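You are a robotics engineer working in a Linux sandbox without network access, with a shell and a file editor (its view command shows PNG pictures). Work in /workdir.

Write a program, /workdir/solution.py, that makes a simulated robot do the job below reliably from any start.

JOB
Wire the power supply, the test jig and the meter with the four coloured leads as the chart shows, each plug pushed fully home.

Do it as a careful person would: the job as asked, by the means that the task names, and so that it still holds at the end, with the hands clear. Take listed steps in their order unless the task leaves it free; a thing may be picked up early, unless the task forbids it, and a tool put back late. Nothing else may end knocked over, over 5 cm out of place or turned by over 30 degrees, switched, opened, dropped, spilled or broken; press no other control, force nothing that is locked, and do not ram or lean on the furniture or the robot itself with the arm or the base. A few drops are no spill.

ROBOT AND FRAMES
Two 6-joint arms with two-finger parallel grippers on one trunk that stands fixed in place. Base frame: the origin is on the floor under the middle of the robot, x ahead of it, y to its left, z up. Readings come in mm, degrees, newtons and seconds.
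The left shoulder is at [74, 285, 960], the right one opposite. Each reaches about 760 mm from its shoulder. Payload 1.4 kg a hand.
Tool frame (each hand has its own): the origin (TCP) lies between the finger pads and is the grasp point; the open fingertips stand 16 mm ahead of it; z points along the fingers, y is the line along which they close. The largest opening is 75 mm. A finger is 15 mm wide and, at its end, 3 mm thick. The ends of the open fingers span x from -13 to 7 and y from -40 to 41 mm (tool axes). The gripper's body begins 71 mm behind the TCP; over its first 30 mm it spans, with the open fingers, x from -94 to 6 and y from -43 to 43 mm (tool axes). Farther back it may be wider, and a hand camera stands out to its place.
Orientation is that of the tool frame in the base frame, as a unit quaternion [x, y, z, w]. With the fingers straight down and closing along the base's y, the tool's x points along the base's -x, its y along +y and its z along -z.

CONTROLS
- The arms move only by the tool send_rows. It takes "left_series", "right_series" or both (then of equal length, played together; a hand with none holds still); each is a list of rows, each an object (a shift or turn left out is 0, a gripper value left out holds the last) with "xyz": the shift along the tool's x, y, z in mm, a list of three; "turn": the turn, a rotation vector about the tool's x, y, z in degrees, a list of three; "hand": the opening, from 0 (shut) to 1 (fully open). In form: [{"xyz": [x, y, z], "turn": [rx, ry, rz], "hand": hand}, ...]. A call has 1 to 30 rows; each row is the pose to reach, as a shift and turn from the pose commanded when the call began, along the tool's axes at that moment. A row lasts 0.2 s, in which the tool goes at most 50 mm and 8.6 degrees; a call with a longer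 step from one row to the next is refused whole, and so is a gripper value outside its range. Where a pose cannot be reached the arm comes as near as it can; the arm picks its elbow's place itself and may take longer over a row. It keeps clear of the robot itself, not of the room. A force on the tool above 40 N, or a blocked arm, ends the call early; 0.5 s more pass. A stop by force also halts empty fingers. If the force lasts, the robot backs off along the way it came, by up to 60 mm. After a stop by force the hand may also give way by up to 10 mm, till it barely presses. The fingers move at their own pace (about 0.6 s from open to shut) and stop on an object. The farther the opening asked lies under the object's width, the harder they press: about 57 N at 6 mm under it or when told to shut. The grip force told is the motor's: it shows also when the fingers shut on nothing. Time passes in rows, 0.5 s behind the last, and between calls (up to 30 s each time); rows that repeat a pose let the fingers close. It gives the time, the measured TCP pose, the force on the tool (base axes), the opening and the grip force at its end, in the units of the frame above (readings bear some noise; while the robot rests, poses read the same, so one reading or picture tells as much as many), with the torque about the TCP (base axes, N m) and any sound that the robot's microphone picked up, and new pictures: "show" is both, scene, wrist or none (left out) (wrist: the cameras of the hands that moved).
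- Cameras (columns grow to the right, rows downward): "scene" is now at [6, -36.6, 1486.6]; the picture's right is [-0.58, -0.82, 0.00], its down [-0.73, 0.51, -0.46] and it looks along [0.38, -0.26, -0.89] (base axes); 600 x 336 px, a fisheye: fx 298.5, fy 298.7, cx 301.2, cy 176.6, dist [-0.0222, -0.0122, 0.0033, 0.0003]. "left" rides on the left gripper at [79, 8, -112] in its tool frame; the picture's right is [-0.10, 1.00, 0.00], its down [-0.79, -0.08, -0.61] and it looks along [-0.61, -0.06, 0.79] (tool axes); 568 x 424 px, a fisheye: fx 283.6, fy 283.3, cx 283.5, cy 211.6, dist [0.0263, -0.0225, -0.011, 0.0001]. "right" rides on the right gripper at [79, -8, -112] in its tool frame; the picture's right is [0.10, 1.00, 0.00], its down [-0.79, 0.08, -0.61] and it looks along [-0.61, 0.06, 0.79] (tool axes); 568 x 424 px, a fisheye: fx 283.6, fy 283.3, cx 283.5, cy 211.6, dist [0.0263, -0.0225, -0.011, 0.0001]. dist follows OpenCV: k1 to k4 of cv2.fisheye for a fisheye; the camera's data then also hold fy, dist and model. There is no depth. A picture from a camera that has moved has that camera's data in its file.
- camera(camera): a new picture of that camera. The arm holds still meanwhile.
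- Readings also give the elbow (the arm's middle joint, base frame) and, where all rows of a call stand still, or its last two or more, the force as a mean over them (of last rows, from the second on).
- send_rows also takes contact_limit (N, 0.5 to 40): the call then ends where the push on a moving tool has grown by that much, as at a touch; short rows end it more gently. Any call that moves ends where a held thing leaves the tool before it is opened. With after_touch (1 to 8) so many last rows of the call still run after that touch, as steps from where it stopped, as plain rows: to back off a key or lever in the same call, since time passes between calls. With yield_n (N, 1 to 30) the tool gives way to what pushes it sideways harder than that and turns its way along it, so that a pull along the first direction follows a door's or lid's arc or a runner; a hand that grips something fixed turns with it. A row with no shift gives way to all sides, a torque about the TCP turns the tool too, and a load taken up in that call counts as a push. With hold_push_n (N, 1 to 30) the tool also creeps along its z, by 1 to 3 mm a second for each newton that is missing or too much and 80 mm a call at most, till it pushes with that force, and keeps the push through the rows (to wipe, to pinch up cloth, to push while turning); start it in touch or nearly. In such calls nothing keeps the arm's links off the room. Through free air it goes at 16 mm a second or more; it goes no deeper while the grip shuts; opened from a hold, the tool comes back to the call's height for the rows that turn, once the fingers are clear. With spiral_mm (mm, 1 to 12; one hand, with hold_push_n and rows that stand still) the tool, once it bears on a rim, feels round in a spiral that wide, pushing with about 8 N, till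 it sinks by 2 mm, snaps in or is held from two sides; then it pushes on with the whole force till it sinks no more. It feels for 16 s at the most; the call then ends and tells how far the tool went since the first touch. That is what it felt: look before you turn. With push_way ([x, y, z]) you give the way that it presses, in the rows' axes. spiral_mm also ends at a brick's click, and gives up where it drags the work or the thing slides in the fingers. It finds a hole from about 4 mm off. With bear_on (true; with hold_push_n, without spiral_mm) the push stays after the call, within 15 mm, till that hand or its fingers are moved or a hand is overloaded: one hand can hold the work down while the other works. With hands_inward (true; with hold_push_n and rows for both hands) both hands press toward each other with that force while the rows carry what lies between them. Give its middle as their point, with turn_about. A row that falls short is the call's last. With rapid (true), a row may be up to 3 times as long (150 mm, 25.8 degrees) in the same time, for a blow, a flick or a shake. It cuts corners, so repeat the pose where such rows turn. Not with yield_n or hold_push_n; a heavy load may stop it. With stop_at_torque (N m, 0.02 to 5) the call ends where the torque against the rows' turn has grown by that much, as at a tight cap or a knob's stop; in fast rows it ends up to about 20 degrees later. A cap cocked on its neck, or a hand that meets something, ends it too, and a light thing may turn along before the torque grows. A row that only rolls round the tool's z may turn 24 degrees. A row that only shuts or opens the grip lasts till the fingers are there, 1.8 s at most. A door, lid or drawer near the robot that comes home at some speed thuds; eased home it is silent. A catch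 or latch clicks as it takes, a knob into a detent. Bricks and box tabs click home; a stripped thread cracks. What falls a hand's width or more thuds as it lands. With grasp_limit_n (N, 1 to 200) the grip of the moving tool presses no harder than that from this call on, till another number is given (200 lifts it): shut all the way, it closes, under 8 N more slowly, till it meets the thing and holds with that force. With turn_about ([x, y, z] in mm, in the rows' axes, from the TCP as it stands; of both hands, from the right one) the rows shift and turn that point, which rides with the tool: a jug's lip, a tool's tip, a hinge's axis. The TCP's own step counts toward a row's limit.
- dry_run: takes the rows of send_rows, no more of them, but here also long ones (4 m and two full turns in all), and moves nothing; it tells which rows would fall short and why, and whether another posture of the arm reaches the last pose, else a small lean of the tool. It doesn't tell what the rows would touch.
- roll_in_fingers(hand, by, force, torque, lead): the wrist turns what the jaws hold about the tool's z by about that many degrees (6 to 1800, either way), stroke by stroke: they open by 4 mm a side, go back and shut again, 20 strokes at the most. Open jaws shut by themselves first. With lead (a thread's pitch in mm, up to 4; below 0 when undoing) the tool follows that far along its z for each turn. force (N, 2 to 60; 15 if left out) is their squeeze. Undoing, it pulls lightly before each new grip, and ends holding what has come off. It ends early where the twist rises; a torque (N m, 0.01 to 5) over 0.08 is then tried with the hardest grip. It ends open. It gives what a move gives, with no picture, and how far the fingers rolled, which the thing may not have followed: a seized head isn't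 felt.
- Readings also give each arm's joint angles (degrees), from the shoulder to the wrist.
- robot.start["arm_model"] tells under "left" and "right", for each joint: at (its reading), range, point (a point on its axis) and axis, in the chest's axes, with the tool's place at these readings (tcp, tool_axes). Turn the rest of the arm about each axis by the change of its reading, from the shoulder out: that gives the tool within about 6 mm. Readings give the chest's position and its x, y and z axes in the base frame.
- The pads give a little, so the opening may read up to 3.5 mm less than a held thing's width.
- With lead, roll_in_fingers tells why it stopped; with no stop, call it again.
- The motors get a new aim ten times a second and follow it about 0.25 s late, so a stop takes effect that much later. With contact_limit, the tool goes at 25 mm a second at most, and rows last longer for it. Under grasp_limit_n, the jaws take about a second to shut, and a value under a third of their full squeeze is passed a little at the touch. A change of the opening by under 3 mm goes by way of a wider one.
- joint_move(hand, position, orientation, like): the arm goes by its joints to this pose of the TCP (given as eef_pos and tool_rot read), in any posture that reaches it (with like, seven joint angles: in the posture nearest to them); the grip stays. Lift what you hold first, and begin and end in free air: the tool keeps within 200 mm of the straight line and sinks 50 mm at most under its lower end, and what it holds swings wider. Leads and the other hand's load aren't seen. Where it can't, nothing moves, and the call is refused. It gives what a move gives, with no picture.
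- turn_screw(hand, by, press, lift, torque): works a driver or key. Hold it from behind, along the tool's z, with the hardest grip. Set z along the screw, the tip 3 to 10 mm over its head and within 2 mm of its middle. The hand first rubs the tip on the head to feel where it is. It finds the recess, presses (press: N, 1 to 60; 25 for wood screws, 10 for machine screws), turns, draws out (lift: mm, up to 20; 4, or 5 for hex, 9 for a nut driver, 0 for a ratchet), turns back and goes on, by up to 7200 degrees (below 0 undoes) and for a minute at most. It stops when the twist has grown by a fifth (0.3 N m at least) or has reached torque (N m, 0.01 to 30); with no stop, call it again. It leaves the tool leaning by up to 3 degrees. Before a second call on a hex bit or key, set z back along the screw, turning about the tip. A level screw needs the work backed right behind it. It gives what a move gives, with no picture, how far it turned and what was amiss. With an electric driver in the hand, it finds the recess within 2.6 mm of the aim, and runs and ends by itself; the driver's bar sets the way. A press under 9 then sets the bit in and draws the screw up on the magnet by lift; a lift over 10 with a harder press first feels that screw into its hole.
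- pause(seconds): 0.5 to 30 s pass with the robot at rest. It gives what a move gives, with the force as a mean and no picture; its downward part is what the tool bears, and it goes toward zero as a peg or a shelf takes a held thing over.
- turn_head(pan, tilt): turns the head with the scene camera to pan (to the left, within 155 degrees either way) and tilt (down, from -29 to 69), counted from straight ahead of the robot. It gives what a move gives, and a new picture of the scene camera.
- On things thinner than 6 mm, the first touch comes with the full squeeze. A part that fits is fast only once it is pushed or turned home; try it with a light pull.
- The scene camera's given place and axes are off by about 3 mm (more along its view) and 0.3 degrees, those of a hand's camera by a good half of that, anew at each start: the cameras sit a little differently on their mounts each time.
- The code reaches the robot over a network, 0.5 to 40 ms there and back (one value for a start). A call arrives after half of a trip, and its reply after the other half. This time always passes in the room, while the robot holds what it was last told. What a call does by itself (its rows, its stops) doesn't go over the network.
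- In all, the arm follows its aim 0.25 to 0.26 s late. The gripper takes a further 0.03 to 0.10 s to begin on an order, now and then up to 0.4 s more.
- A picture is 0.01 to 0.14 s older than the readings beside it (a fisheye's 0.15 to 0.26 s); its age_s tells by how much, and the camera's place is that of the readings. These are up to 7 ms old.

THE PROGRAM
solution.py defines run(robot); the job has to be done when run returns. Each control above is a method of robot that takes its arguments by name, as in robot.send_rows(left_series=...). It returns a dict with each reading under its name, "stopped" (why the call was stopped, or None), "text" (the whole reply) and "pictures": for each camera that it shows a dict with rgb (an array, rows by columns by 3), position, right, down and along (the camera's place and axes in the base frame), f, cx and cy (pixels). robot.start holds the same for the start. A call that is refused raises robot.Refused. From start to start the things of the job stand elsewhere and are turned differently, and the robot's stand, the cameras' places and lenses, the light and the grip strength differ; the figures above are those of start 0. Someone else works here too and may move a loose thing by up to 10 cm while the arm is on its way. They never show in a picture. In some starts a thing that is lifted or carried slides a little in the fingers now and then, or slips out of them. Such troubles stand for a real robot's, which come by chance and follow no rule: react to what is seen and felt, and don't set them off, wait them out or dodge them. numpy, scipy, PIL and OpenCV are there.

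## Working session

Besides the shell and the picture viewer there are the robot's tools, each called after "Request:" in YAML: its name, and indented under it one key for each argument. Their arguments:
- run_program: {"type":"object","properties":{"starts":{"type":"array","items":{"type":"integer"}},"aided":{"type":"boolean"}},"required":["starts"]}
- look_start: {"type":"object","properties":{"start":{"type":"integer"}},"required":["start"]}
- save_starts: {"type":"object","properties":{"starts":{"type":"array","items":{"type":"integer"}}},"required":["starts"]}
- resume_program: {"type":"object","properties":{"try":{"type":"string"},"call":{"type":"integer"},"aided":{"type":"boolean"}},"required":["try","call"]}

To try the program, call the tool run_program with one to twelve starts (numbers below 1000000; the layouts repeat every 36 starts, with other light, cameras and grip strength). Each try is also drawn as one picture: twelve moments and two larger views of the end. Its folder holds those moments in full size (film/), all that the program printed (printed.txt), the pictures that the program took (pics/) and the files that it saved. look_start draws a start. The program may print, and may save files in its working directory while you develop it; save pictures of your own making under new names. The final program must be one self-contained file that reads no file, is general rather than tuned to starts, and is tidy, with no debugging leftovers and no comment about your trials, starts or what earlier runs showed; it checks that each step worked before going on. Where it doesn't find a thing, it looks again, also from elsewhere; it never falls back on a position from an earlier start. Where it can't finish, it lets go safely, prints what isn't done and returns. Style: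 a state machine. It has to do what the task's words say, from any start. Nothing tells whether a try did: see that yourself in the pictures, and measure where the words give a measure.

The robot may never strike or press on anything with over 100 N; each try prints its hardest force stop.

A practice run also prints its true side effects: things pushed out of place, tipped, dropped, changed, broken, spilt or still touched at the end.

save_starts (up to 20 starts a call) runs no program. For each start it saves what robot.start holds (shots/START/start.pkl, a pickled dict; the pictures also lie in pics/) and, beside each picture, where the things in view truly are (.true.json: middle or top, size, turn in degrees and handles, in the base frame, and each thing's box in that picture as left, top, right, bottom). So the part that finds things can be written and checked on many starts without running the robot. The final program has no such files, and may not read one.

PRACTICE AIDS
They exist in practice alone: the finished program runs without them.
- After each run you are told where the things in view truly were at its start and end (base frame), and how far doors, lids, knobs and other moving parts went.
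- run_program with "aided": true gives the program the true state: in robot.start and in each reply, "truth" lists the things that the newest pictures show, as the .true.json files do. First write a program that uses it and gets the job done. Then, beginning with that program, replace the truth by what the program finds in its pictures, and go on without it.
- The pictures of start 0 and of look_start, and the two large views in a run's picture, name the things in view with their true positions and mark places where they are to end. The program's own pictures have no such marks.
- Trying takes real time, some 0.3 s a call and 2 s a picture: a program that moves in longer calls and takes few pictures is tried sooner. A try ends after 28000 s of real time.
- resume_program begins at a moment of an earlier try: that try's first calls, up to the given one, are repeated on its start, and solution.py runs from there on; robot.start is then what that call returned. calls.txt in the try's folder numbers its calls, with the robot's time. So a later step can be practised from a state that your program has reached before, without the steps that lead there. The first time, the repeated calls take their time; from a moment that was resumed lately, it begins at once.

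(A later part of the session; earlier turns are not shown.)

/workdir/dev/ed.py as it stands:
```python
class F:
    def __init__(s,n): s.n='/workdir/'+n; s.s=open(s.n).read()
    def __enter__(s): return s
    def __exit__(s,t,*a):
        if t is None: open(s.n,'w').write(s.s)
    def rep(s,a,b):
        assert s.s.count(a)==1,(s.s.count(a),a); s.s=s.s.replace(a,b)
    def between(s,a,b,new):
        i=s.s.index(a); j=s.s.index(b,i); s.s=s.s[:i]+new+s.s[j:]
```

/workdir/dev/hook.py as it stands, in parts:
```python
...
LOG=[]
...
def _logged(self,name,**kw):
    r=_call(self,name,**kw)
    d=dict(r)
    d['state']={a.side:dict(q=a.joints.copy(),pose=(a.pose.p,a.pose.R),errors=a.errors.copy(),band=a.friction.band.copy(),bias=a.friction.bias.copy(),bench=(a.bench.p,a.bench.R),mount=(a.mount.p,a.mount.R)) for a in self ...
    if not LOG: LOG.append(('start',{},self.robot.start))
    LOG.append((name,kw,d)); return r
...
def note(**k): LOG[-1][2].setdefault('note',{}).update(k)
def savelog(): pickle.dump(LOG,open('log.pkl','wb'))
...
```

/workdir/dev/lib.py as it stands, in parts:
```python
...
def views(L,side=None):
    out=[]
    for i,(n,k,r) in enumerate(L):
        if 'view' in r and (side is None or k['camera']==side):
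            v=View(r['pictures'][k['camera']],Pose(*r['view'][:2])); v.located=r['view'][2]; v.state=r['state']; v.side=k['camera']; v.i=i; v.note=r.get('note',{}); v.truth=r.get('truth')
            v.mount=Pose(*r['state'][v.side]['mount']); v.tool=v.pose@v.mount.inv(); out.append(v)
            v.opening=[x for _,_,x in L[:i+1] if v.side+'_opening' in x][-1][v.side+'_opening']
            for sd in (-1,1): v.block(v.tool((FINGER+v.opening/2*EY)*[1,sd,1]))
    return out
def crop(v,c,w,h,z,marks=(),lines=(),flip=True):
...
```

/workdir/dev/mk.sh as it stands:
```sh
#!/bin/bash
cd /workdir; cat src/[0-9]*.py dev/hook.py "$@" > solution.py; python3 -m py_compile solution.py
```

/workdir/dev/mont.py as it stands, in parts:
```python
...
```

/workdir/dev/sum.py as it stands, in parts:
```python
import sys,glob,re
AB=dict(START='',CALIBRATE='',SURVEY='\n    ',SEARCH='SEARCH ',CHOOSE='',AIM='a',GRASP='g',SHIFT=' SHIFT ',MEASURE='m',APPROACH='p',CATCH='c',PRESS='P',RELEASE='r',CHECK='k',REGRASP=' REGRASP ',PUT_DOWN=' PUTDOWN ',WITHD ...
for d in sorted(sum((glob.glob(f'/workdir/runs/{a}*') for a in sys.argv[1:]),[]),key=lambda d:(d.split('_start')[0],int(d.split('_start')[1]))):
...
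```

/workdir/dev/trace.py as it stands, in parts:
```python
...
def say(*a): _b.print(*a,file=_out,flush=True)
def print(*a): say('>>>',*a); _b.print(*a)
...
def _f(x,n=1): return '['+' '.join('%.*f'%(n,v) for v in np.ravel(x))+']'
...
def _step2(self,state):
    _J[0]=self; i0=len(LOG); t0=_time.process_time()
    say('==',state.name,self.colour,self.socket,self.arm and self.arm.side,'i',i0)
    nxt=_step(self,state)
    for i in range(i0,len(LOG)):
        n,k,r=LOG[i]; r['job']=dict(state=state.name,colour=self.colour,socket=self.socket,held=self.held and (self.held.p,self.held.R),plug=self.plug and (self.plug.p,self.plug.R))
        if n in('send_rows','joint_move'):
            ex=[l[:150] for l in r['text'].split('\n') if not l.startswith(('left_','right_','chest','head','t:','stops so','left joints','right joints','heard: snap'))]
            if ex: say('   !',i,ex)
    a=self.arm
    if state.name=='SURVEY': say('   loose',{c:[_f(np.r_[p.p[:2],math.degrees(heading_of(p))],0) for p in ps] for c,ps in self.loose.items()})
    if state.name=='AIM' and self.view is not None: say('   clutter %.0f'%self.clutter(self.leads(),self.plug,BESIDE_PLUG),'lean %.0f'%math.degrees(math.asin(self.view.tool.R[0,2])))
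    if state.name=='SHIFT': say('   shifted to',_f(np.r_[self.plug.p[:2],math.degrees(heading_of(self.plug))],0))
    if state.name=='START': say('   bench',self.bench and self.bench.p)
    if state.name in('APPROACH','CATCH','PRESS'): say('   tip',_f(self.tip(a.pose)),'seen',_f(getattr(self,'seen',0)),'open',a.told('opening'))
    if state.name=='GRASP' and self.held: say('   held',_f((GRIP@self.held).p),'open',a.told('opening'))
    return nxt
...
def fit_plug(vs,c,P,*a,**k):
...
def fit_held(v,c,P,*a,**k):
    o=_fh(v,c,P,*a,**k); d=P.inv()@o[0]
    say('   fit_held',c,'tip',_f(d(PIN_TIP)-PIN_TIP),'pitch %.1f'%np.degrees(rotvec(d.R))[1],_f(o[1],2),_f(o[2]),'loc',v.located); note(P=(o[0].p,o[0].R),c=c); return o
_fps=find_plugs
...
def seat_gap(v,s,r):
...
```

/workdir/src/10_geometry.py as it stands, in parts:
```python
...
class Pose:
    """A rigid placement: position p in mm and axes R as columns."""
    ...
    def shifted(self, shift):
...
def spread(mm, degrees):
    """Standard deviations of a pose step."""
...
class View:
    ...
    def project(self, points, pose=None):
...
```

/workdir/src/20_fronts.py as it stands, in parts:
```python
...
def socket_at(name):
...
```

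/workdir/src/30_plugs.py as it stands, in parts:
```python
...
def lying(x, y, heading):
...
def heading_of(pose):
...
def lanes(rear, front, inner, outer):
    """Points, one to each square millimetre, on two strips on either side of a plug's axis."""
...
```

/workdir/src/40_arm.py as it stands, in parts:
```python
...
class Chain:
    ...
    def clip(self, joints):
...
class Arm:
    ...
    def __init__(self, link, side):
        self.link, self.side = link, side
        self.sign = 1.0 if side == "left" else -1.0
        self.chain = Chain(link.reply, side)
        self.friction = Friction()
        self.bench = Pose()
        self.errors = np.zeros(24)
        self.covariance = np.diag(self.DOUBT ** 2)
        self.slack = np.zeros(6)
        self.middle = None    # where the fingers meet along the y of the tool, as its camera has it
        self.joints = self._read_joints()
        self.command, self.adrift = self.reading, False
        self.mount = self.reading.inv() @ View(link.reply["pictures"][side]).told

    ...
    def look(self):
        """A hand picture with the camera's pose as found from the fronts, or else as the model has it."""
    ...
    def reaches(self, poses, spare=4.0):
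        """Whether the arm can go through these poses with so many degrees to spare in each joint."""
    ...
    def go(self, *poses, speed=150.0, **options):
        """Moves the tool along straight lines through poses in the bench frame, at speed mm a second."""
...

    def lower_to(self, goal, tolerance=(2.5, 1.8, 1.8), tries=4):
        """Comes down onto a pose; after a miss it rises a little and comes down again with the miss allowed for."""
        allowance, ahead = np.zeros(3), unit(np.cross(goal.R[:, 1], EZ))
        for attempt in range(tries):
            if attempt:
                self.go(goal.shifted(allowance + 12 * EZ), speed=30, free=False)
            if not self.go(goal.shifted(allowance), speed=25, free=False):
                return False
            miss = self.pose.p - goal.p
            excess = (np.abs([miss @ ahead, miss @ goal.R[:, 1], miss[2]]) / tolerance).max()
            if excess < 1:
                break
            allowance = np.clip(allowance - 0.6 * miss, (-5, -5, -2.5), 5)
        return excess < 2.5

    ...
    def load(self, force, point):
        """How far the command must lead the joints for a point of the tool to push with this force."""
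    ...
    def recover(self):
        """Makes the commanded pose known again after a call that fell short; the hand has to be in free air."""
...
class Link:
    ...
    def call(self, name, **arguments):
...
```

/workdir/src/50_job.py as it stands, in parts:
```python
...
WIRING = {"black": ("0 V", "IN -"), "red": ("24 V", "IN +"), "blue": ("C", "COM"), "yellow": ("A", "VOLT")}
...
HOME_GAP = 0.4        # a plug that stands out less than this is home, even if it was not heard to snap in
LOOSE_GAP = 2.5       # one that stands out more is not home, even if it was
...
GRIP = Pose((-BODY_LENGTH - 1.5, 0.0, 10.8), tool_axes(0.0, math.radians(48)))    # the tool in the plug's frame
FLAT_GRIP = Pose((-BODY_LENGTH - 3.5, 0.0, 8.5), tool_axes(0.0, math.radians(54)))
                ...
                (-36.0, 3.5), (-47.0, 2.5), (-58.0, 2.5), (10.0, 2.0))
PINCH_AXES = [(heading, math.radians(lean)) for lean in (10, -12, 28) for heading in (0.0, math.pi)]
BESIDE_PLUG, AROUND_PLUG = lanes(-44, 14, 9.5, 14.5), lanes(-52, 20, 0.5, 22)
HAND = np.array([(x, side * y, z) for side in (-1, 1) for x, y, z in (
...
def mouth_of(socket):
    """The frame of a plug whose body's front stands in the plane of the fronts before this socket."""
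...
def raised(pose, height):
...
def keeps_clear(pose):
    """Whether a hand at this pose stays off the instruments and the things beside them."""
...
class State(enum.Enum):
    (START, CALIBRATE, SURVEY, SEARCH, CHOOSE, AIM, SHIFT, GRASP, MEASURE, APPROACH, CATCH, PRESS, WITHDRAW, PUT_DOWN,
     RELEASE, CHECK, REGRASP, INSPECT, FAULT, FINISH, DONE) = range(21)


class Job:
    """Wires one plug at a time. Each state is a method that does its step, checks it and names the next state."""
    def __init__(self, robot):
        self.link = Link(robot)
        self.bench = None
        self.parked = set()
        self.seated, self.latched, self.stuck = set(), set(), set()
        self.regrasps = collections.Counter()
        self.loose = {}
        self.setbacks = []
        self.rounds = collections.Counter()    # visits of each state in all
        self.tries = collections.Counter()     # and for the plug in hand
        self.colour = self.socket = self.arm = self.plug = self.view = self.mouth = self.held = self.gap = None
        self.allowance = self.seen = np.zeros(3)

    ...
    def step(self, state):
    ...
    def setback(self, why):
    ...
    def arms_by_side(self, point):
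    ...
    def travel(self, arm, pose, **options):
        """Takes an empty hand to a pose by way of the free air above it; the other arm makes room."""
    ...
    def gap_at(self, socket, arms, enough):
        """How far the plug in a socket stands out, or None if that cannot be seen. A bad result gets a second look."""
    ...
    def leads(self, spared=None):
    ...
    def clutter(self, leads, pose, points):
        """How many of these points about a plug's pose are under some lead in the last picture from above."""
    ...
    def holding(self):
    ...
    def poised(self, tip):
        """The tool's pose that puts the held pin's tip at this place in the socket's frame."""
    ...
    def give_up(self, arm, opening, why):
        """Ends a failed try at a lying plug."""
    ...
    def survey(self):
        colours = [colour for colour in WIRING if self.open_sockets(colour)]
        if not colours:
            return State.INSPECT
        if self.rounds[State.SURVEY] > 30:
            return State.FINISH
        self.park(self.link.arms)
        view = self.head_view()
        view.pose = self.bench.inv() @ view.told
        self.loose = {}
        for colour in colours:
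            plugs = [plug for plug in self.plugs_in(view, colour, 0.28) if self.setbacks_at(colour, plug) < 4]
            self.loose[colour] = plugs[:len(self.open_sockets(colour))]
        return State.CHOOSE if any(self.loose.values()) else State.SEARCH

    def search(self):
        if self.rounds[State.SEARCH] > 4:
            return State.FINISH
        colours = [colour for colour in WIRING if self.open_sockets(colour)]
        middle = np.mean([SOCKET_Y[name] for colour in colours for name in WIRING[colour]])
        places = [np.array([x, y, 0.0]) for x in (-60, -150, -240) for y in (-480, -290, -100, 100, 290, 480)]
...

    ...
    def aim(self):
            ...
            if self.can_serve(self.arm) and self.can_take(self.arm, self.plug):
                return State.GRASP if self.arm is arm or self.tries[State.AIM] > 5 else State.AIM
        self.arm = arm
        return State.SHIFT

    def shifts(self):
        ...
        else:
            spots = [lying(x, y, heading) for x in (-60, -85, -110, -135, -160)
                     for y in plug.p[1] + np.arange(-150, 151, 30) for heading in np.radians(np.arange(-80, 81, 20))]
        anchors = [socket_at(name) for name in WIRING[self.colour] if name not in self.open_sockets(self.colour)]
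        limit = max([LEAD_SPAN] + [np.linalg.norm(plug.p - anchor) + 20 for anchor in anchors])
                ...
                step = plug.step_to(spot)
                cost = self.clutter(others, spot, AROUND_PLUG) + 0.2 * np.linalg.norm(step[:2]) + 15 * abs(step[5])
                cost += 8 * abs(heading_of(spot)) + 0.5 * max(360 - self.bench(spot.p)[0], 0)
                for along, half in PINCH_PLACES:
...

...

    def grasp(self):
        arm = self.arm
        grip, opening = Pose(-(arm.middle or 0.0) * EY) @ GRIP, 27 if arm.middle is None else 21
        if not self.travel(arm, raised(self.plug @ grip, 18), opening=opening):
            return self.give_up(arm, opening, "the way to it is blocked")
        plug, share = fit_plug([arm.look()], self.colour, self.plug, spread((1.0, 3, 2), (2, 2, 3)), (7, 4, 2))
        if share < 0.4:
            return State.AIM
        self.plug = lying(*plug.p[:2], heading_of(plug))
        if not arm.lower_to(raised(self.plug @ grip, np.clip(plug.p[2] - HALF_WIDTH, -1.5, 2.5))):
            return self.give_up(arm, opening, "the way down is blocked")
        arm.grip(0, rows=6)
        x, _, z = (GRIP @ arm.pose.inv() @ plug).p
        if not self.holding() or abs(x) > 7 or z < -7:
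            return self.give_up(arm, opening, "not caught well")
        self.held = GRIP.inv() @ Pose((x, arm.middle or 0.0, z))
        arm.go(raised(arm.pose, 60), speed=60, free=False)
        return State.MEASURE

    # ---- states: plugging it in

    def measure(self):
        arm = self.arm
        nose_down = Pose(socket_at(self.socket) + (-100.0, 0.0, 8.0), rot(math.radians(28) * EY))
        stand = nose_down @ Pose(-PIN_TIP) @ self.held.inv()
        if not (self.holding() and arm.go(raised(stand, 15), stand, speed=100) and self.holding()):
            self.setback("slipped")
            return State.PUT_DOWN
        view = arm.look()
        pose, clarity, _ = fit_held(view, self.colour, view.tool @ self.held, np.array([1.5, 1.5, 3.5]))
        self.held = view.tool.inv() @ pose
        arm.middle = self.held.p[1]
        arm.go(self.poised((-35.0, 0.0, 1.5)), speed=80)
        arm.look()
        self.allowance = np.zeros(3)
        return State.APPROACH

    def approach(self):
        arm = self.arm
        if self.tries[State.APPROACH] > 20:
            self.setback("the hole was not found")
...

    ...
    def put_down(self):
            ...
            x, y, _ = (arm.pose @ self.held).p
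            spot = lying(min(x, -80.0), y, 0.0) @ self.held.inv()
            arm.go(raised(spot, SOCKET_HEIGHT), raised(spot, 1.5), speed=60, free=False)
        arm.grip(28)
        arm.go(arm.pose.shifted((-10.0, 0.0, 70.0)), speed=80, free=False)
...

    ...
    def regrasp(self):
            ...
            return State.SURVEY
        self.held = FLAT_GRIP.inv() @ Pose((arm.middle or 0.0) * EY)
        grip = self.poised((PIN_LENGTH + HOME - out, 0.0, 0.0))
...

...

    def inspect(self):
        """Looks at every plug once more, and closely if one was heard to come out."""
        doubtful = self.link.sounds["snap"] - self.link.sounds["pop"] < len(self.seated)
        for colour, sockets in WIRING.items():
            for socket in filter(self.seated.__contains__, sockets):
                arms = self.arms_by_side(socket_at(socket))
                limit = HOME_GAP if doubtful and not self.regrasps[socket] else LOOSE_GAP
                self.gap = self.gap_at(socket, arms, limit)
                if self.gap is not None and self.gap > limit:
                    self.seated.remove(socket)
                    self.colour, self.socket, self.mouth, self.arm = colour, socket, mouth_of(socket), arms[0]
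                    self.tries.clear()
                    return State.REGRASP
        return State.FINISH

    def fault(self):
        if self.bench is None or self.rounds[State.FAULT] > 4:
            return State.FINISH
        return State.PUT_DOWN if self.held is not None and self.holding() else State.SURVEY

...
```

View /workdir/v/a.png

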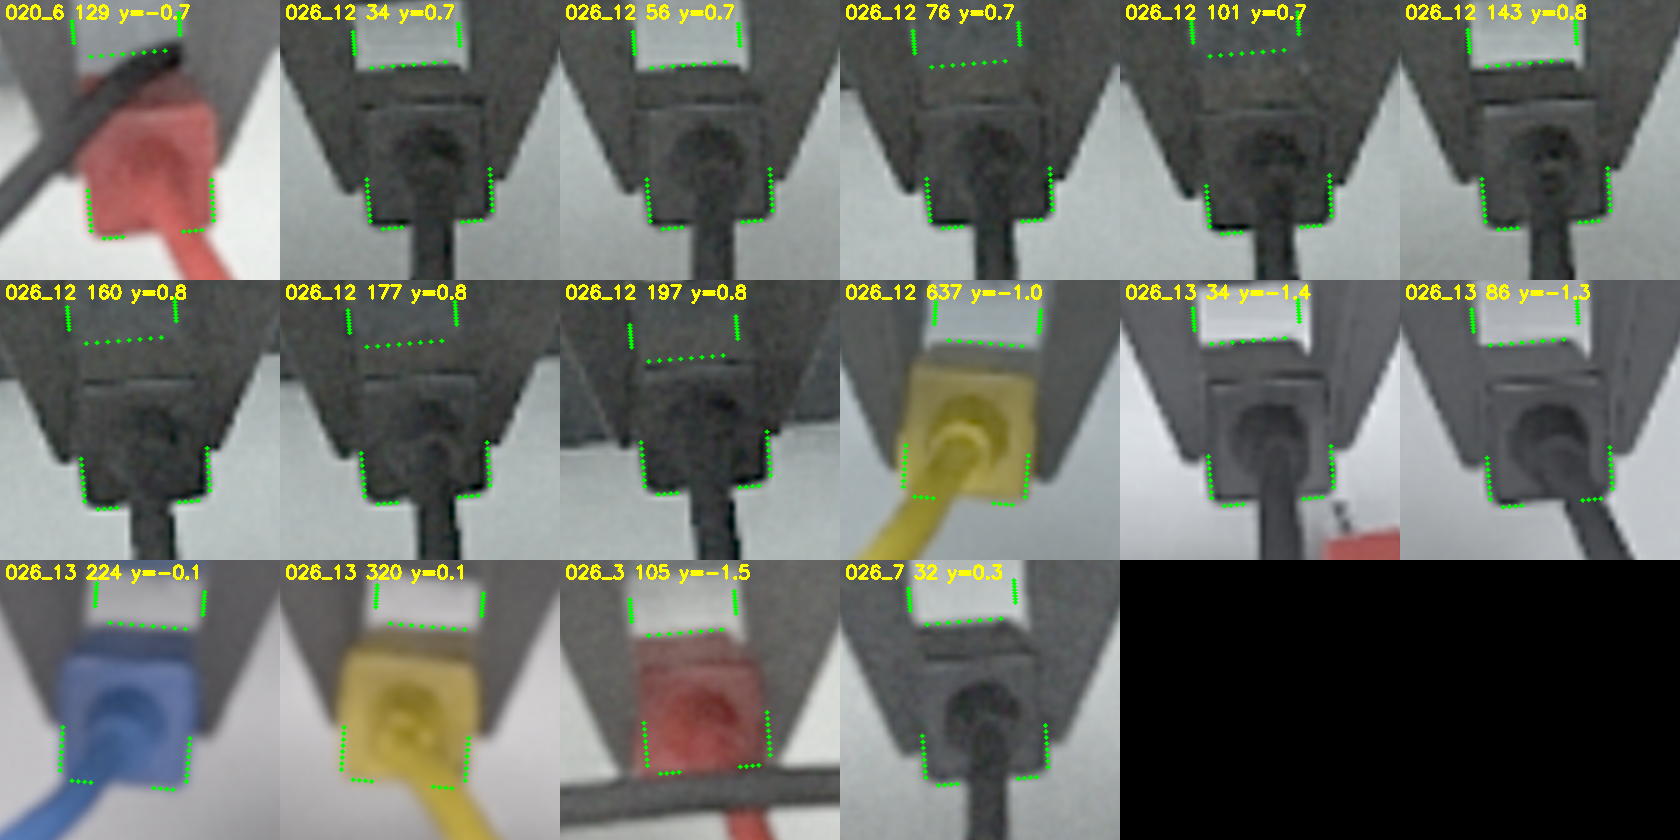

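```bash
cd /workdir && cat > /tmp/e.py <<'E'
exec(open('/workdir/dev/ed.py').read())
with F('src/40_arm.py') as f:
    f.rep("self.middle = None    #","self.middle = 0.0    #")
    f.rep("def lower_to(self, goal, tolerance=(2.5, 1.8, 1.8), tries=4):","def lower_to(self, goal, play=1.8, tries=4):")
    f.rep("miss[2]]) / tolerance).max()","miss[2]]) / (2.5, play, 1.8)).max()")
with F('src/50_job.py') as f:
    f.rep("for lean in (10, -12, 28)","for lean in (10, -12, 28, 45)")
    f.rep("BESIDE_PLUG, AROUND_PLUG = lanes(-44, 14, 9.5, 14.5), lanes(-52, 20, 0.5, 22)",
          "BESIDE_PLUG, WIDE_OF_PLUG = lanes(-44, 14, 9.5, 14.5), lanes(-44, 14, 9.5, 21)\nAROUND_PLUG, BEHIND_PLUG = lanes(-52, 20, 0.5, 22), lanes(-80, -26, 0.5, 12)")
    f.rep("self.mouth = self.held = self.gap = None","self.mouth = self.caught = self.held = self.gap = None")
    f.rep("""                return State.GRASP if self.arm is arm or self.tries[State.AIM] > 5 else State.AIM
""","""                return State.GRASP
""")
    f.rep("""            spots = [lying(x, y, heading) for x in (-60, -85, -110, -135, -160)
                     for y in plug.p[1] + np.arange(-150, 151, 30) for heading in np.radians(np.arange(-80, 81, 20))]
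""","""            headings = np.r_[heading_of(plug), np.radians(np.arange(-80, 81, 20))]
            spots = [lying(x, y, heading) for x in (-60, -85, -110, -135, -160)
                     for y in plug.p[1] + np.arange(-180, 181, 30) for heading in headings]
""")
    f.rep("""+ 15 * abs(step[5])
                cost += 8 * abs(heading_of(spot)) + 0.5 * max(360 - self.bench(spot.p)[0], 0)""","""+ 60 * abs(step[5])
                cost += 0.5 * max(360 - self.bench(spot.p)[0], 0)""")
    f.between("    def grasp(self):","    def approach(self):",'''    def grasp(self):
        arm, grip = self.arm, Pose(-self.arm.middle * EY) @ GRIP
        opening, play = (30, 4.0) if self.clutter(self.leads(), self.plug, WIDE_OF_PLUG) < 10 else (21, 1.8)
        crossed = self.clutter(self.leads(self.colour), self.plug, BEHIND_PLUG) > 30
        if not self.travel(arm, raised(self.plug @ grip, 18), opening=opening):
            return self.give_up(arm, opening, "the way to it is blocked")
        plug, share = fit_plug([arm.look()], self.colour, self.plug, spread((1.0, 3, 2), (2, 2, 3)), (7, 4, 2))
        if share < 0.4:
            return State.AIM
        self.plug = lying(*plug.p[:2], heading_of(plug))
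        if not arm.lower_to(raised(self.plug @ grip, np.clip(plug.p[2] - HALF_WIDTH, -1.5, 2.5)), play):
            return self.give_up(arm, opening, "the way down is blocked")
        arm.grip(0, rows=6)
        x, _, z = (GRIP @ arm.pose.inv() @ plug).p
        if not self.holding() or abs(x) > 7 or z < -7:
            return self.give_up(arm, opening, "not caught well")
        self.held = self.caught = GRIP.inv() @ Pose((x, arm.middle, z))
        return State.CLEAR if crossed else State.LIFT

    def clear(self):
        """Draws the plug forward along the bench, so that a lead lying across its sleeve is not lifted with it."""
        arm = self.arm
        for length in (55, 40, 25, 12):
            pose = arm.pose.shifted(length * self.plug.R[:, 0] + 5 * EZ)
            if (pose @ self.held)(PIN_TIP)[0] < -20 and keeps_clear(pose) and arm.reaches([pose, raised(pose, 60)]):
                arm.go(raised(arm.pose, 4), pose, speed=40, free=False)
                break
        return State.LIFT

    def lift(self):
        if self.arm.go(raised(self.arm.pose, 60), speed=60, free=False) and self.holding():
            return State.MEASURE
        self.setback("not lifted")
        return State.PUT_DOWN

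    # ---- states: plugging it in

    def measure(self):
        """Finds how the plug sits in the fingers, seen against the bare bench before its socket."""
        arm, aside = self.arm, 25.0 * (self.tries[State.MEASURE] % 3 - 1)
        nose_down = Pose(socket_at(self.socket) + (-100.0, aside, 8.0), rot(math.radians(28) * EY))
        stand = nose_down @ Pose(-PIN_TIP) @ GRIP
        if not (arm.go(raised(stand, 15), stand, speed=100) and self.holding()):
            self.setback("not carried to its socket")
            return State.PUT_DOWN
        view = arm.look()
        pose, _ = fit_held(view, self.colour, view.tool @ self.caught, np.array([0.9, 1.5, 3.5]))
        self.held = view.tool.inv() @ pose
        arm.middle = self.held.p[1]
        arm.go(self.poised((-35.0, 0.0, 1.5)), speed=80)
        arm.look()
        self.allowance = np.zeros(3)
        return State.APPROACH

''')
    f.rep("""SHIFT, GRASP, MEASURE, APPROACH, CATCH, PRESS, WITHDRAW, PUT_DOWN,
     RELEASE, CHECK, REGRASP, INSPECT, FAULT, FINISH, DONE) = range(21)""","""SHIFT, GRASP, CLEAR, LIFT, MEASURE, APPROACH, CATCH, PRESS,
     WITHDRAW, PUT_DOWN, RELEASE, CHECK, REGRASP, INSPECT, FAULT, FINISH, DONE) = range(23)""")
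    f.rep("""            spot = lying(min(x, -80.0), y, 0.0) @ self.held.inv()
            arm.go(raised(spot, SOCKET_HEIGHT), raised(spot, 1.5), speed=60, free=False)
""","""            spot = lying(min(x, -80.0), y, 0.0) @ GRIP
            arm.go(raised(spot, SOCKET_HEIGHT), raised(spot, 4.0), speed=60, free=False)
""")
    f.rep("self.held = FLAT_GRIP.inv() @ Pose((arm.middle or 0.0) * EY)","self.held = self.caught = FLAT_GRIP.inv() @ Pose(arm.middle * EY)")
    f.rep("""        if self.rounds[State.SURVEY] > 30:
            return State.FINISH""","""        if self.rounds[State.SURVEY] > 30:
            return State.INSPECT""")
    f.rep("""        if self.rounds[State.SEARCH] > 4:
            return State.FINISH""","""        if self.rounds[State.SEARCH] > 4:
            return State.INSPECT""")
    f.between("    def inspect(self):","    def fault(self):",'''    def inspect(self):
        """Looks at every plug once more. While one that was heard to come loose is unaccounted for, it tries them."""
        suspects = []
        for colour, sockets in WIRING.items():
            for socket in filter(self.seated.__contains__, sockets):
                gap = self.gap_at(socket, self.arms_by_side(socket_at(socket)), HOME_GAP)
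                unheard = self.link.sounds["snap"] - self.link.sounds["pop"] < len(self.latched)
                if (gap or 0.0) > LOOSE_GAP or (unheard and not self.regrasps[socket]):
                    suspects.append((gap or 0.0, colour, socket))
        if not suspects:
            return State.FINISH
        self.gap, self.colour, self.socket = max(suspects)
        self.seated.remove(self.socket)
        self.mouth, self.arm = mouth_of(self.socket), self.arms_by_side(socket_at(self.socket))[0]
        self.tries.clear()
        return State.REGRASP

''')
with F('dev/trace.py') as f:
    f.rep("_f(o[1],2),_f(o[2]),","_f(o[1],2),")
    f.rep("r['job']=dict(state=state.name,","r['job']=dict(seated=set(self.seated),latched=set(self.latched),sounds=dict(self.link.sounds),state=state.name,")
    f.rep("'lean %.0f'%","'behind %.0f'%self.clutter(self.leads(self.colour),self.plug,BEHIND_PLUG),'lean %.0f'%")
with F('dev/hook.py') as f:
    f.rep("errors=a.errors.copy(),","errors=a.errors.copy(),cov=a.covariance.copy(),middle=a.middle,")
with F('dev/sum.py') as f:
    f.rep("GRASP='g',","GRASP='g',CLEAR='C',LIFT='',")
E
python3 /tmp/e.py
cat > dev/resume.py <<'E'
exec(open('/workdir/dev/lib.py').read())
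# resume.py RUN CALL STATE : builds solution.py that goes on after that call
import subprocess,re
L=load(sys.argv[1]); i=int(sys.argv[2]); S=L[0][2]
j=[r['job'] for _,_,r in L[:i+1] if 'job' in r][-1]
if 'seated' not in j:
    done={r['job']['socket'] for _,_,r in L[:i+1] if 'snap' in str(r.get('heard'))}
    j=dict(seated=done,latched=done,sounds={s:sum(s in str(r.get('heard')) for _,_,r in L[:i+1]) for s in('snap','pop')})
st={k:v for k,v in S.items() if k not in('pictures','truth')}
st['pictures']={c:dict(p,rgb=np.zeros((4,4,3),np.uint8)) for c,p in S['pictures'].items()}
data=pickle.dumps((st,L[i][2]['state'],{k:j[k] for k in('seated','latched','sounds')}),0)
open('/workdir/dev/_resume.py','w').write('''
class _R:
    def __init__(s,r,st): s._r=r; s.start=st
    def __getattr__(s,n): return getattr(s._r,n)
def run(robot):
    st,A,j=pickle.loads(%r)
    job=Job(_R(robot,st)); job.seated,job.latched=set(j['seated']),set(j['latched']); job.link.sounds.update(j['sounds'])
    for a in job.link.arms:
        s=A[a.side]; a.bench=job.bench=Pose(*s['bench']); a.errors=s['errors']; a.friction.band=s['band']; a.friction.bias=s['bias']
        a.covariance=s.get('cov',a.covariance*0.03); a.middle=s.get('middle',0.0); a.adrift=True
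    job.link.call('pause',seconds=0.5)
    for a in job.link.arms: a.recover()
    job.start=lambda: State.%s
    try:
        if '_extra' in globals(): _extra(job)
        job.run()
    except Exception: say(_tb.format_exc()); raise
    finally: savelog()
'''%(data,sys.argv[3]))
subprocess.run(['/workdir/dev/mk.sh','dev/trace.py','dev/_resume.py']+sys.argv[4:])
E
python3 dev/resume.py 026_start13 342 SURVEY
```

```text
(no output)
```

Request:
resume_program:
  try: "026_start13"
  call: 342
  aided: true

```text
start 13: the program ran to its end; ended at 815 s after 129 calls; force stops 0; side effects: none; picture: runs/028_start13/film.png
truly, at the start (base frame, mm): black test lead middle [277.0, 253.0, 743.0]; black plug middle [409.0, 279.0, 746.0], turned -113.0 degrees; black plug middle [351.0, 141.0, 746.0], turned -113.0 degrees; red test lead middle [336.0, -113.0, 743.0]; red plug middle [435.0, -22.0, 746.0], turned -81.0 degrees; red plug middle [458.0, -171.0, 746.0], turned -81.0 degrees; blue test lead middle [336.0, -148.0, 744.0]; blue plug middle [464.0, -100.0, 746.0], turned -101.0 degrees; blue plug middle [427.0, -245.0, 746.0], turned -105.0 degrees; yellow test lead middle [346.0, -452.0, 743.0]; yellow plug middle [425.0, -343.0, 746.0], turned -70.0 degrees; yellow plug middle [477.0, -484.0, 746.0], turned -70.0 degrees
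truly, at the end (base frame, mm): black test lead middle [417.0, 88.0, 761.0]; black plug middle [523.0, 175.0, 785.0], turned -90.0 degrees; black plug middle [523.0, 0.0, 785.0], turned -90.0 degrees; red test lead middle [417.0, 25.0, 761.0]; red plug middle [523.0, 119.0, 785.0], turned -88.0 degrees; red plug middle [523.0, -51.0, 785.0], turned -89.0 degrees; blue test lead middle [427.0, -295.0, 760.0]; blue plug middle [522.0, -200.0, 785.0], turned -90.0 degrees; blue plug middle [521.0, -430.0, 785.0], turned -90.0 degrees; yellow test lead middle [425.0, -213.0, 757.0]; yellow plug middle [523.0, -100.0, 785.0], turned -90.0 degrees; yellow plug middle [523.0, -320.0, 785.0], turned -90.0 degrees; spool of purple wire middle [545.0, -560.0, 763.0], turned -90.0 degrees; carton of cable ties middle [545.0, 445.0, 760.0], turned -93.0 degrees; spool of grey wire middle [545.0, -645.0, 763.0], turned -90.0 degrees
```

```bash
cd /workdir; python3 dev/sum.py 028; cut -c1-150 runs/028_start13/trace.txt | grep -v "^     look" | head -150
```

```text
028_start13 yel>VOLT(r)@7 a SHIFT a SHIFT a SHIFT a SHIFT ag?mpcPrk | I F
== START None None None i 4
   bench [ 533.49 -102.91  743.11]
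== SURVEY None None None i 4
   find yellow 0.45[-33 -307 -53]
   loose {'yellow': ['[-33 -307 -53]']}
== CHOOSE None None None i 7
== AIM yellow VOLT right i 7
   find yellow 0.64[-33 -302 -45] 0.28[-149 -140 90] 0.27[-135 -202 -67] 0.24[-123 -227 150] 0.20[-86 -256 142]
   fit_plug yellow [-32.9 -303.4 6.6] hd -48 d [0.8 -1.3 0.5] [0.9 3.2 -2.9] share 0.86 loc True
   clutter 150 behind 37 lean 0
== SHIFT yellow VOLT right i 10
   lower True 1 [-0.6 0.4 -0.4]
   shifted to [-33 -303 -48]
== AIM yellow VOLT right i 18
   find yellow 0.56[-33 -304 -45] 0.29[-148 -141 90] 0.27[-136 -198 -67] 0.24[-123 -228 150] 0.20[-89 -255 142]
   fit_plug yellow [-33.6 -303.5 6.3] hd -46 d [-1.4 -0.1 0.1] [8.0 2.4 -0.8] share 0.88 loc True
   clutter 131 behind 102 lean 0
== SHIFT yellow VOLT right i 21
   lower True 3 [1.5 0.3 0.1]
   shifted to [-34 -304 -46]
== AIM yellow VOLT right i 31
   find yellow 0.64[-33 -304 -45] 0.32[-148 -138 90] 0.26[-135 -199 -67] 0.23[-122 -228 150] 0.20[-88 -256 142]
   fit_plug yellow [-34.0 -304.2 6.4] hd -46 d [0.0 -0.7 0.2] [6.9 3.1 -1.1] share 0.95 loc True
   clutter 131 behind 80 lean 0
== SHIFT yellow VOLT right i 34
   lower True 1 [-1.2 0.3 -0.9]
   shifted to [-34 -304 -46]
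== AIM yellow VOLT right i 42
   find yellow 0.61[-34 -306 -45] 0.33[-148 -135 90] 0.30[-136 -201 -67] 0.22[-131 -225 150] 0.18[-147 -109 -98]
   fit_plug yellow [-35.8 -305.5 6.6] hd -47 d [-1.1 -1.1 0.4] [1.2 2.2 -2.1] share 0.95 loc True
   clutter 0 behind 0 lean 0
== SHIFT yellow VOLT right i 46
   lower True 1 [1.6 -0.3 0.4]
   shifted to [-60 -275 -47]
== AIM yellow VOLT right i 61
   find yellow 0.60[-64 -274 -45] 0.22[-135 -202 -30] 0.20[-132 -218 150] 0.16[-166 -190 -67] 0.15[-188 -136 -105]
   fit_plug yellow [-63.2 -275.2 6.7] hd -46 d [1.2 -0.8 0.5] [1.6 3.3 -1.4] share 0.98 loc True
   clutter 0 behind 0 lean 0
== GRASP yellow VOLT right i 66
   fit_plug yellow [-61.5 -274.8 5.3] hd -46 d [0.9 1.5 -0.9] [4.5 -0.3 0.6] share 0.93 loc False
   lower True 3 [-1.2 -0.5 -0.6]
   held [0.1 0.0 0.0] open 11.9
== LIFT yellow VOLT right i 72
== MEASURE yellow VOLT right i 73
   fit_held yellow tip [-0.0 0.1 1.1] pitch -1.8 [0.55 0.61 0.65 0.68 0.35 0.46] loc True
== APPROACH yellow VOLT right i 77
   tip [-6.0 -0.6 -0.5] seen [-5.8 -0.6 0.2] open 11.6
== CATCH yellow VOLT right i 80
   tip [3.8 -0.7 -1.6] seen [-5.8 -0.6 0.2] open 11.6
== PRESS yellow VOLT right i 81
     F 3 True [5.0 -0.7 -0.7] 
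     F 6 True [10.2 -0.7 1.4] 
     F 8 True [12.9 -0.7 1.4] 
     F 10 True [14.4 -0.6 1.5] 
     F 12 True [15.7 -0.3 2.2] 
     F 14 True [19.7 -0.5 2.7] snap
     F 10.0 True [18.9 -0.7 1.6] 
     F 2.0 True [17.4 -0.4 0.3] 
   tip [17.4 -0.4 0.3] seen [-5.8 -0.6 0.2] open 11.6
== RELEASE yellow VOLT right i 89
== CHECK yellow VOLT right i 91
   gap VOLT -0.1 True
== SURVEY yellow VOLT right i 94
   loose {'yellow': ['[-33 -307 -53]']}
== INSPECT yellow VOLT right i 94
   gap 0 V -0.8 True
   gap IN - 0.2 True
   gap IN + 0.1 True
   gap C 1.1 True
   gap C 1.4 True
   gap COM 0.6 True
   gap COM 0.6 True
   gap A 0.1 True
   gap VOLT -0.1 True
== FINISH yellow VOLT right i 128
```

```bash
cd /workdir && grep -h "   gap" runs/026_start13/trace.txt; for d in runs/026_*; do echo $d $(grep -c "   gap" $d/trace.txt) $(grep "   gap" $d/trace.txt | awk '{printf "%s ", $(NF-1)}'); done; cat > /tmp/a.py <<'E'
exec(open('/workdir/dev/lib.py').read())
for d in ('026_start13','028_start13'):
    L=load(d)
    print([(i,r['heard'],r['job']['socket'],r['job']['state']) for i,(n,k,r) in enumerate(L) if r.get('heard')])
print(L[-1][2]['job'])
for i in range(94,128):
    n,k,r=L[i]; print(i,n,list(k)[0],r['text'][:200].replace('\n',' ') if n=='dry_run' else '')
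E
python3 /tmp/a.py; python3 dev/show.py 028_start13 9 20 33 44 110 118
```

```text
   gap IN - -0.5 True
   gap 0 V -0.8 True
   gap 24 V -0.9 True
   gap IN + -0.1 True
   gap COM 0.1 True
   gap C 0.1 True
   gap A 0.1 True
runs/026_start10 16 -0.6 -0.3 -0.3 -0.4 -0.6 -0.6 0.6 -0.8 -0.6 -0.3 -0.1 -0.1 -0.3 -0.4 0.1 -0.6
runs/026_start11 16 -0.3 -0.6 -0.4 -0.3 -0.4 -0.1 -0.1 -0.3 -0.3 -0.1 -0.4 -0.1 -0.1 0.1 -0.1 -0.1
runs/026_start12 16 -0.9 -0.8 -0.8 -0.8 -0.9 -0.8 -0.3 -0.6 -0.6 -0.6 -0.9 -0.8 -0.6 -0.6 -0.6 -0.6
runs/026_start13 7 -0.5 -0.8 -0.9 -0.1 0.1 0.1 0.1
runs/026_start3 16 -0.6 -0.6 0.4 -0.3 -0.6 -0.1 1.4 -0.3 -0.3 -0.3 -0.1 -0.3 0.2 -0.1 -0.1 -0.3
runs/026_start7 16 -0.3 -0.6 -0.6 -0.3 -0.6 -0.6 -0.3 -0.6 -0.6 -0.3 -0.4 -0.1 -0.1 -0.1 -0.3 -0.3
runs/026_start8 16 -0.3 -0.6 -0.4 -0.3 -0.6 -0.6 -0.6 -0.3 -0.6 -0.1 -0.4 -0.1 -0.3 -0.4 -0.1 -0.6
runs/026_start9 16 -0.8 -0.8 -0.6 -0.8 -0.6 -0.6 0.2 -0.6 -0.8 -0.6 -0.6 -0.8 -0.5 -0.9 0.6 -0.6
[(62, 'snap', 'IN -', 'PRESS'), (127, 'snap', '0 V', 'PRESS'), (165, 'snap', '24 V', 'PRESS'), (202, 'snap', 'IN +', 'PRESS'), (236, 'snap', 'COM', 'PRESS'), (296, 'snap', 'C', 'PRESS'), (319, 'pop', 'A', 'MEASURE'), (332, 'snap', 'A', 'PRESS')]
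[(75, 'snap', 'VOLT', 'MEASURE'), (86, 'snap', 'VOLT', 'PRESS')]
{'seated': {'IN -', 'VOLT', 'A', 'IN +', 'COM', 'C', '24 V', '0 V'}, 'latched': {'IN -', 'VOLT', 'A', 'IN +', 'COM', 'C', '24 V', '0 V'}, 'sounds': {'snap': 9, 'pop': 1}, 'state': 'FINISH', 'colour': 'yellow', 'socket': 'VOLT', 'held': (array([-10.94,   0.06,  27.32]), array([[-0.69,  0.  , -0.72],
       [-0.  ,  1.  , -0.  ],
       [ 0.72, -0.  , -0.69]])), 'plug': (array([ -61.49, -274.78,    6.15]), array([[ 0.7 ,  0.72,  0.  ],
       [-0.72,  0.7 ,  0.  ],
       [ 0.  ,  0.  ,  1.  ]]))}
94 dry_run left_series every row is in reach
95 send_rows right_series 
96 send_rows right_series 
97 send_rows left_series 
98 camera camera 
99 dry_run right_series every row is in reach
100 send_rows left_series 
101 send_rows left_series 
102 send_rows right_series 
103 camera camera 
104 dry_run left_series left hand would fall short: row 2 (row 2: the arm would meet the other arm; short by 17.0 mm and 0.0 degrees; no clear posture reaches the last pose from here; it does with the tool turned by [-15.0, 
105 dry_run left_series left hand would fall short: row 1, 2 (row 1: the arm would meet the other arm; short by 33.0 mm and 3.0 degrees; no clear posture reaches the last pose from here; it does with the tool turned by [-14.
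106 dry_run left_series left hand would fall short: row 1 (row 1: the arm would meet the other arm; short by 19.0 mm and 2.0 degrees; another posture of the arm reaches the last pose)
107 dry_run right_series every row is in reach
108 send_rows right_series 
109 camera camera 
110 dry_run right_series every row is in reach
111 send_rows right_series 
112 camera camera 
113 dry_run right_series every row is in reach
114 send_rows right_series 
115 camera camera 
116 dry_run right_series every row is in reach
117 send_rows right_series 
118 camera camera 
119 dry_run right_series every row is in reach
120 send_rows right_series 
121 camera camera 
122 dry_run right_series every row is in reach
123 send_rows right_series 
124 camera camera 
125 dry_run right_series every row is in reach
126 send_rows right_series 
127 camera camera 
```

View /workdir/v/a.png

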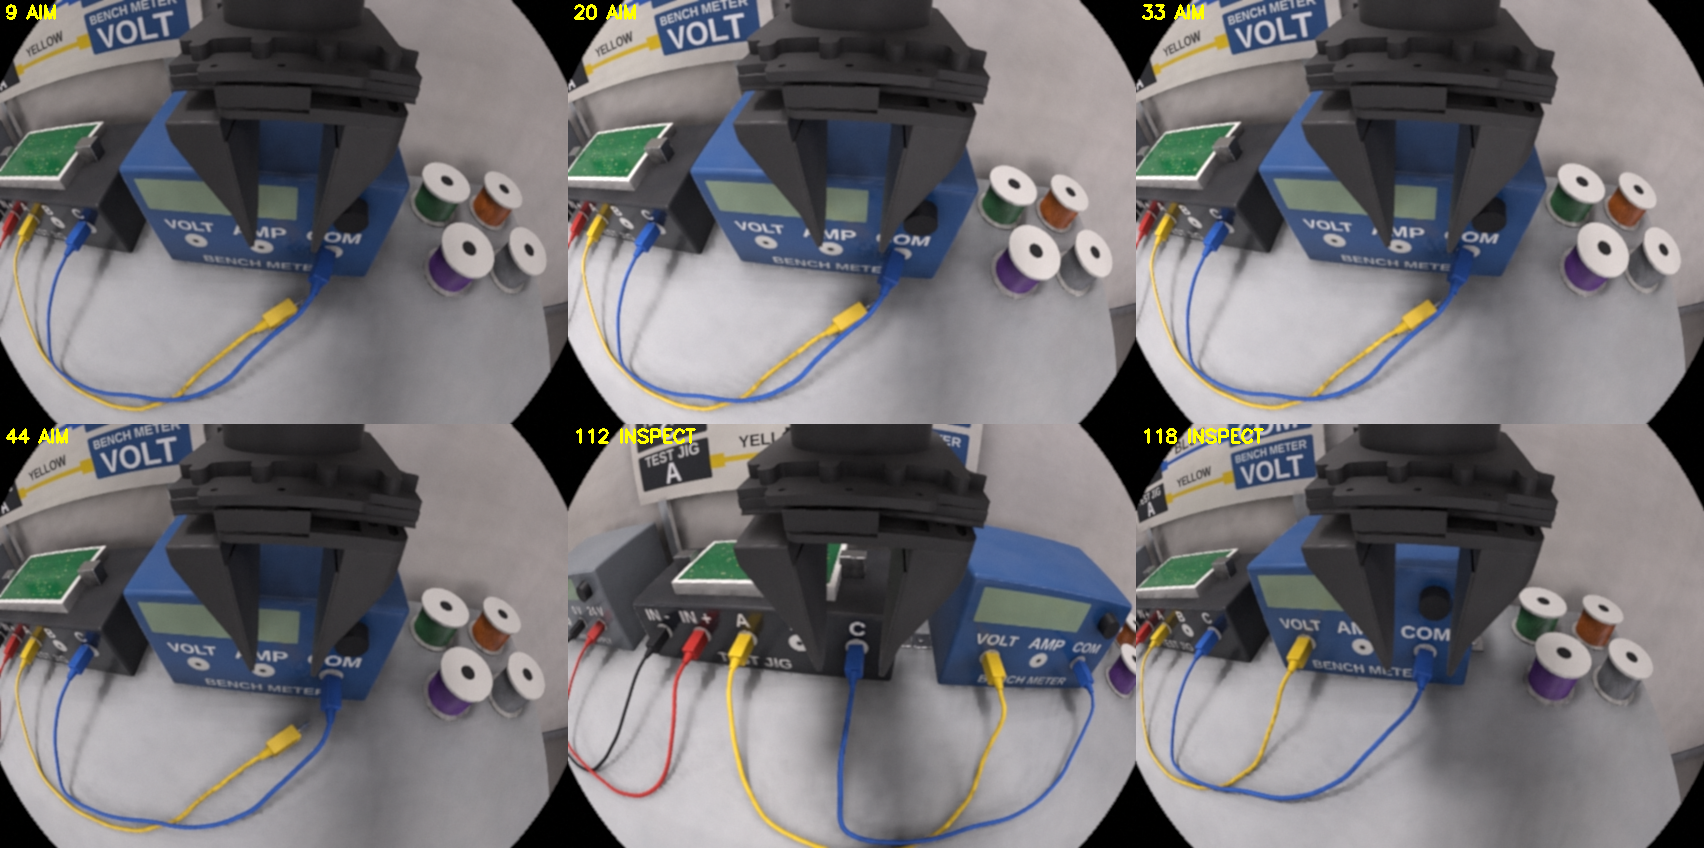

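```bash
cd /workdir && cat > /tmp/a.py <<'E'
exec(open('/workdir/dev/lib.py').read())
import re
for d in ['028_start13']+[x.split('/')[-1] for x in sorted(glob.glob('/workdir/runs/026*'))]:
    L=load(d); prev=None
    for i,(n,k,r) in enumerate(L):
        j=r.get('job',{})
        if j.get('state')=='AIM': plug=Pose(*j['plug'])
        if j.get('state')=='SHIFT' and n=='send_rows':
            s='left' if 'left_series' in k else 'right'
            if k[s+'_series'][0].get('hand')==0:
                T=plug.inv()@Pose(*r['state'][s]['pose'])
                print(d,i,j['socket'],'open',r[s+'_opening'],'tip',T(16*EZ),'lean %.0f'%math.degrees(math.asin(T.R[0,2])),'plug',plug.p[:2].round(),'%.0f'%math.degrees(heading_of(plug)))
ims=[]
for d,i in (('026_start3',334),('026_start10',429),('026_start9',294),('026_start8',375)):
    L=load(d); V=[v for v in views(L) if v.note.get('socket')=='A']
    for v in V:
        im=crop(v,v.project(socket_at('A')),50,60,6); cv2.putText(im,'%s %d %.1f'%(d[-7:],v.i,seat_gap(v,'A',0)),(5,18),0,0.6,(0,255,255),2); ims.append(im)
cv2.imwrite('/workdir/v/a.png',np.vstack([np.hstack(ims[k:k+4]) for k in (0,4)]))
E
python3 /tmp/a.py
```

```text
028_start13 15 VOLT open 0.7 tip [-58.83   0.09  -2.01] lean 45 plug [ -33. -303.] -48
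028_start13 28 VOLT open 0.7 tip [-57.01   1.73  -1.32] lean 45 plug [ -34. -304.] -46
028_start13 39 VOLT open 0.3 tip [-59.33  -0.76  -3.51] lean 45 plug [ -34. -304.] -46
028_start13 57 VOLT open 4.8 tip [-34.61   1.01  -0.8 ] lean 45 plug [ -36. -305.] -47
026_start10 142 24 V open 12.2 tip [-6.43  0.94 -3.39] lean 28 plug [-136.  200.] 23
026_start10 230 C open 11.9 tip [-6.62 -2.22 -4.37] lean 10 plug [-138.   60.] 74
026_start10 246 C open 11.9 tip [-13.26   1.97  -4.9 ] lean -10 plug [-189.    1.] 81
026_start10 264 C open 11.9 tip [-13.88  -0.44  -5.  ] lean 10 plug [-163.    3.] 72
026_start10 280 C open 11.9 tip [-12.4   -1.91  -4.31] lean 10 plug [-162.  -22.] 66
026_start10 296 C open 11.9 tip [-13.25  -0.94  -4.77] lean 10 plug [-165.  -17.] 67
026_start10 312 C open 11.9 tip [-13.36  -1.46  -4.12] lean 10 plug [-161.  -45.] 59
026_start10 328 C open 11.9 tip [-13.37  -0.58  -5.01] lean 10 plug [-160.  -43.] 59
026_start10 344 C open 11.9 tip [-12.93  -0.68  -5.11] lean 10 plug [-160.  -40.] 60
026_start10 443 VOLT open 11.9 tip [-11.96  -1.16  -6.03] lean 10 plug [-127. -360.] -88
026_start11 261 A open 1.6 tip [-46.46   1.11  -4.  ] lean 10 plug [-107. -142.] -34
026_start12 538 A open 12.0 tip [-18.6   -0.36  -3.01] lean -12 plug [-176. -244.] 28
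026_start12 591 VOLT open 1.5 tip [-58.1   -0.97  -4.63] lean 10 plug [-134. -300.] -55
026_start12 607 VOLT open 12.0 tip [-12.67  -1.04  -4.44] lean 10 plug [-154. -312.] -74
026_start12 621 VOLT open 12.0 tip [-12.56  -0.85  -4.12] lean 10 plug [-146. -336.] -81
026_start13 255 C open 4.8 tip [-47.03   1.96  -4.91] lean 10 plug [-109.   53.] 82
026_start3 291 A open 11.7 tip [10.41  0.05 -3.35] lean 28 plug [-143. -199.] 18
026_start7 113 24 V open 12.0 tip [-6.73  0.63 -3.13] lean 28 plug [-139.  163.] 13
026_start7 214 C open 12.0 tip [-13.71  -1.64  -2.68] lean 10 plug [-162.  -74.] -26
026_start7 272 COM open 12.0 tip [-5.55  0.24 -1.25] lean 28 plug [-95.  65.] 8
026_start8 338 A open 11.6 tip [ 9.26 -0.38 -3.21] lean 28 plug [-106. -131.] 22
026_start9 146 IN + open 12.0 tip [-17.07  -1.07  -2.66] lean 11 plug [-105.   43.] -10
026_start9 310 VOLT open 1.7 tip [-57.5   -3.25  -5.13] lean 12 plug [ -87. -326.] -62
```

View /workdir/v/a.png

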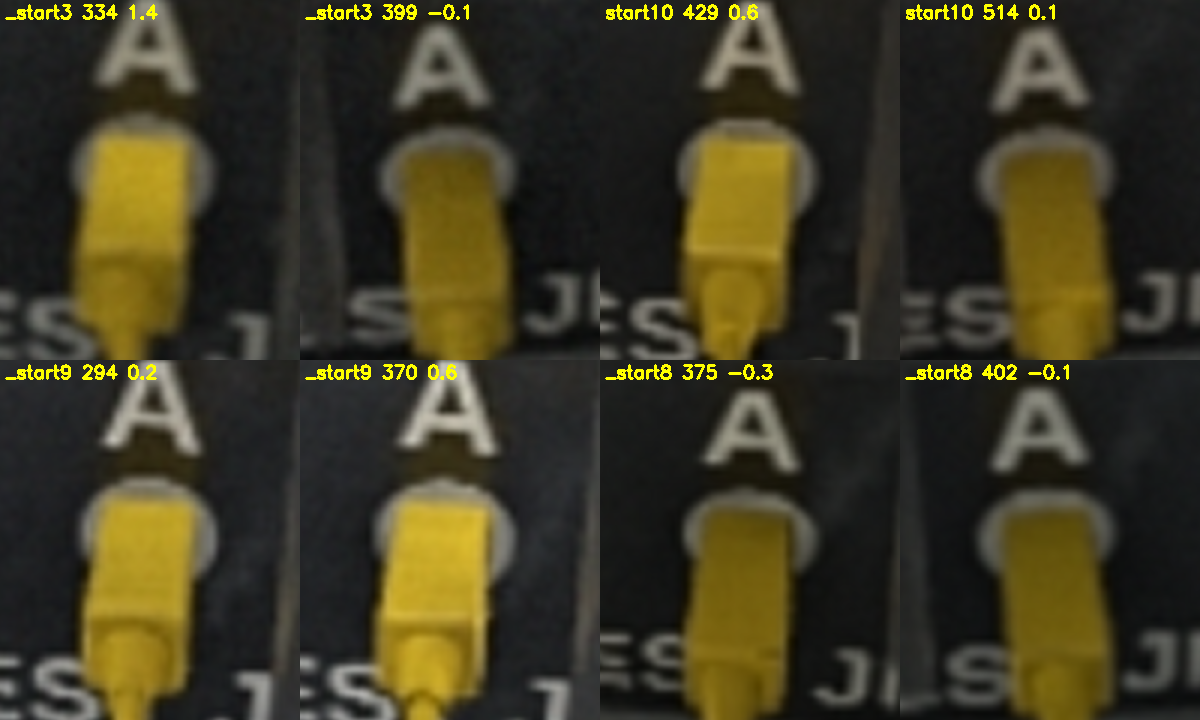

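```bash
cd /workdir && cat dev/t_gap2.py; python3 dev/mkset.py 026 | tail -1; python3 dev/t_gap2.py 021 | tail -22
```

```text
exec(open('/workdir/dev/t_find2.py').read().split("if __name__")[0])
R=collections.defaultdict(list)
for key,e in S.items():
    if e['st'] not in('CHECK','INSPECT') or key[0]<sys.argv[1]: continue
    v,B=mk(e); v.located=True
    for s in SOCKET_Y:
        if abs(SOCKET_Y[s]-v.pose.p[1])>70: continue
        T=[t for t in e['truth'] if t['name'].endswith(' plug') and np.linalg.norm(B.inv()(np.array(t['centre']))-socket_at(s))<35]
        tx=(T[0]['centre'][0]-473)%50 if T else None
        if tx is not None and tx>25: tx-=50
        g=seat_gap(v,s,math.radians(42) if s in UNDER_KNOBS and key[0]>'021' else 0)
        R[str(tx),abs(SOCKET_Y[s]-v.pose.p[1])>25].append('%s'%(None if g is None else round(float(g),1))+('(%s:%d %s)'%(*key,s) if g is None or (tx is None and g<6) or (tx is not None and abs(g+tx)>1.5) else ''))
for k in sorted(R): print(k,' '.join(R[k]))
587Traceback (most recent call last):
  File "/workdir/dev/t_gap2.py", line 11, in <module>
    g=seat_gap(v,s,math.radians(42) if s in UNDER_KNOBS and key[0]>'021' else 0)
                                            ^^^^^^^^^^^
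NameError: name 'UNDER_KNOBS' is not defined
```

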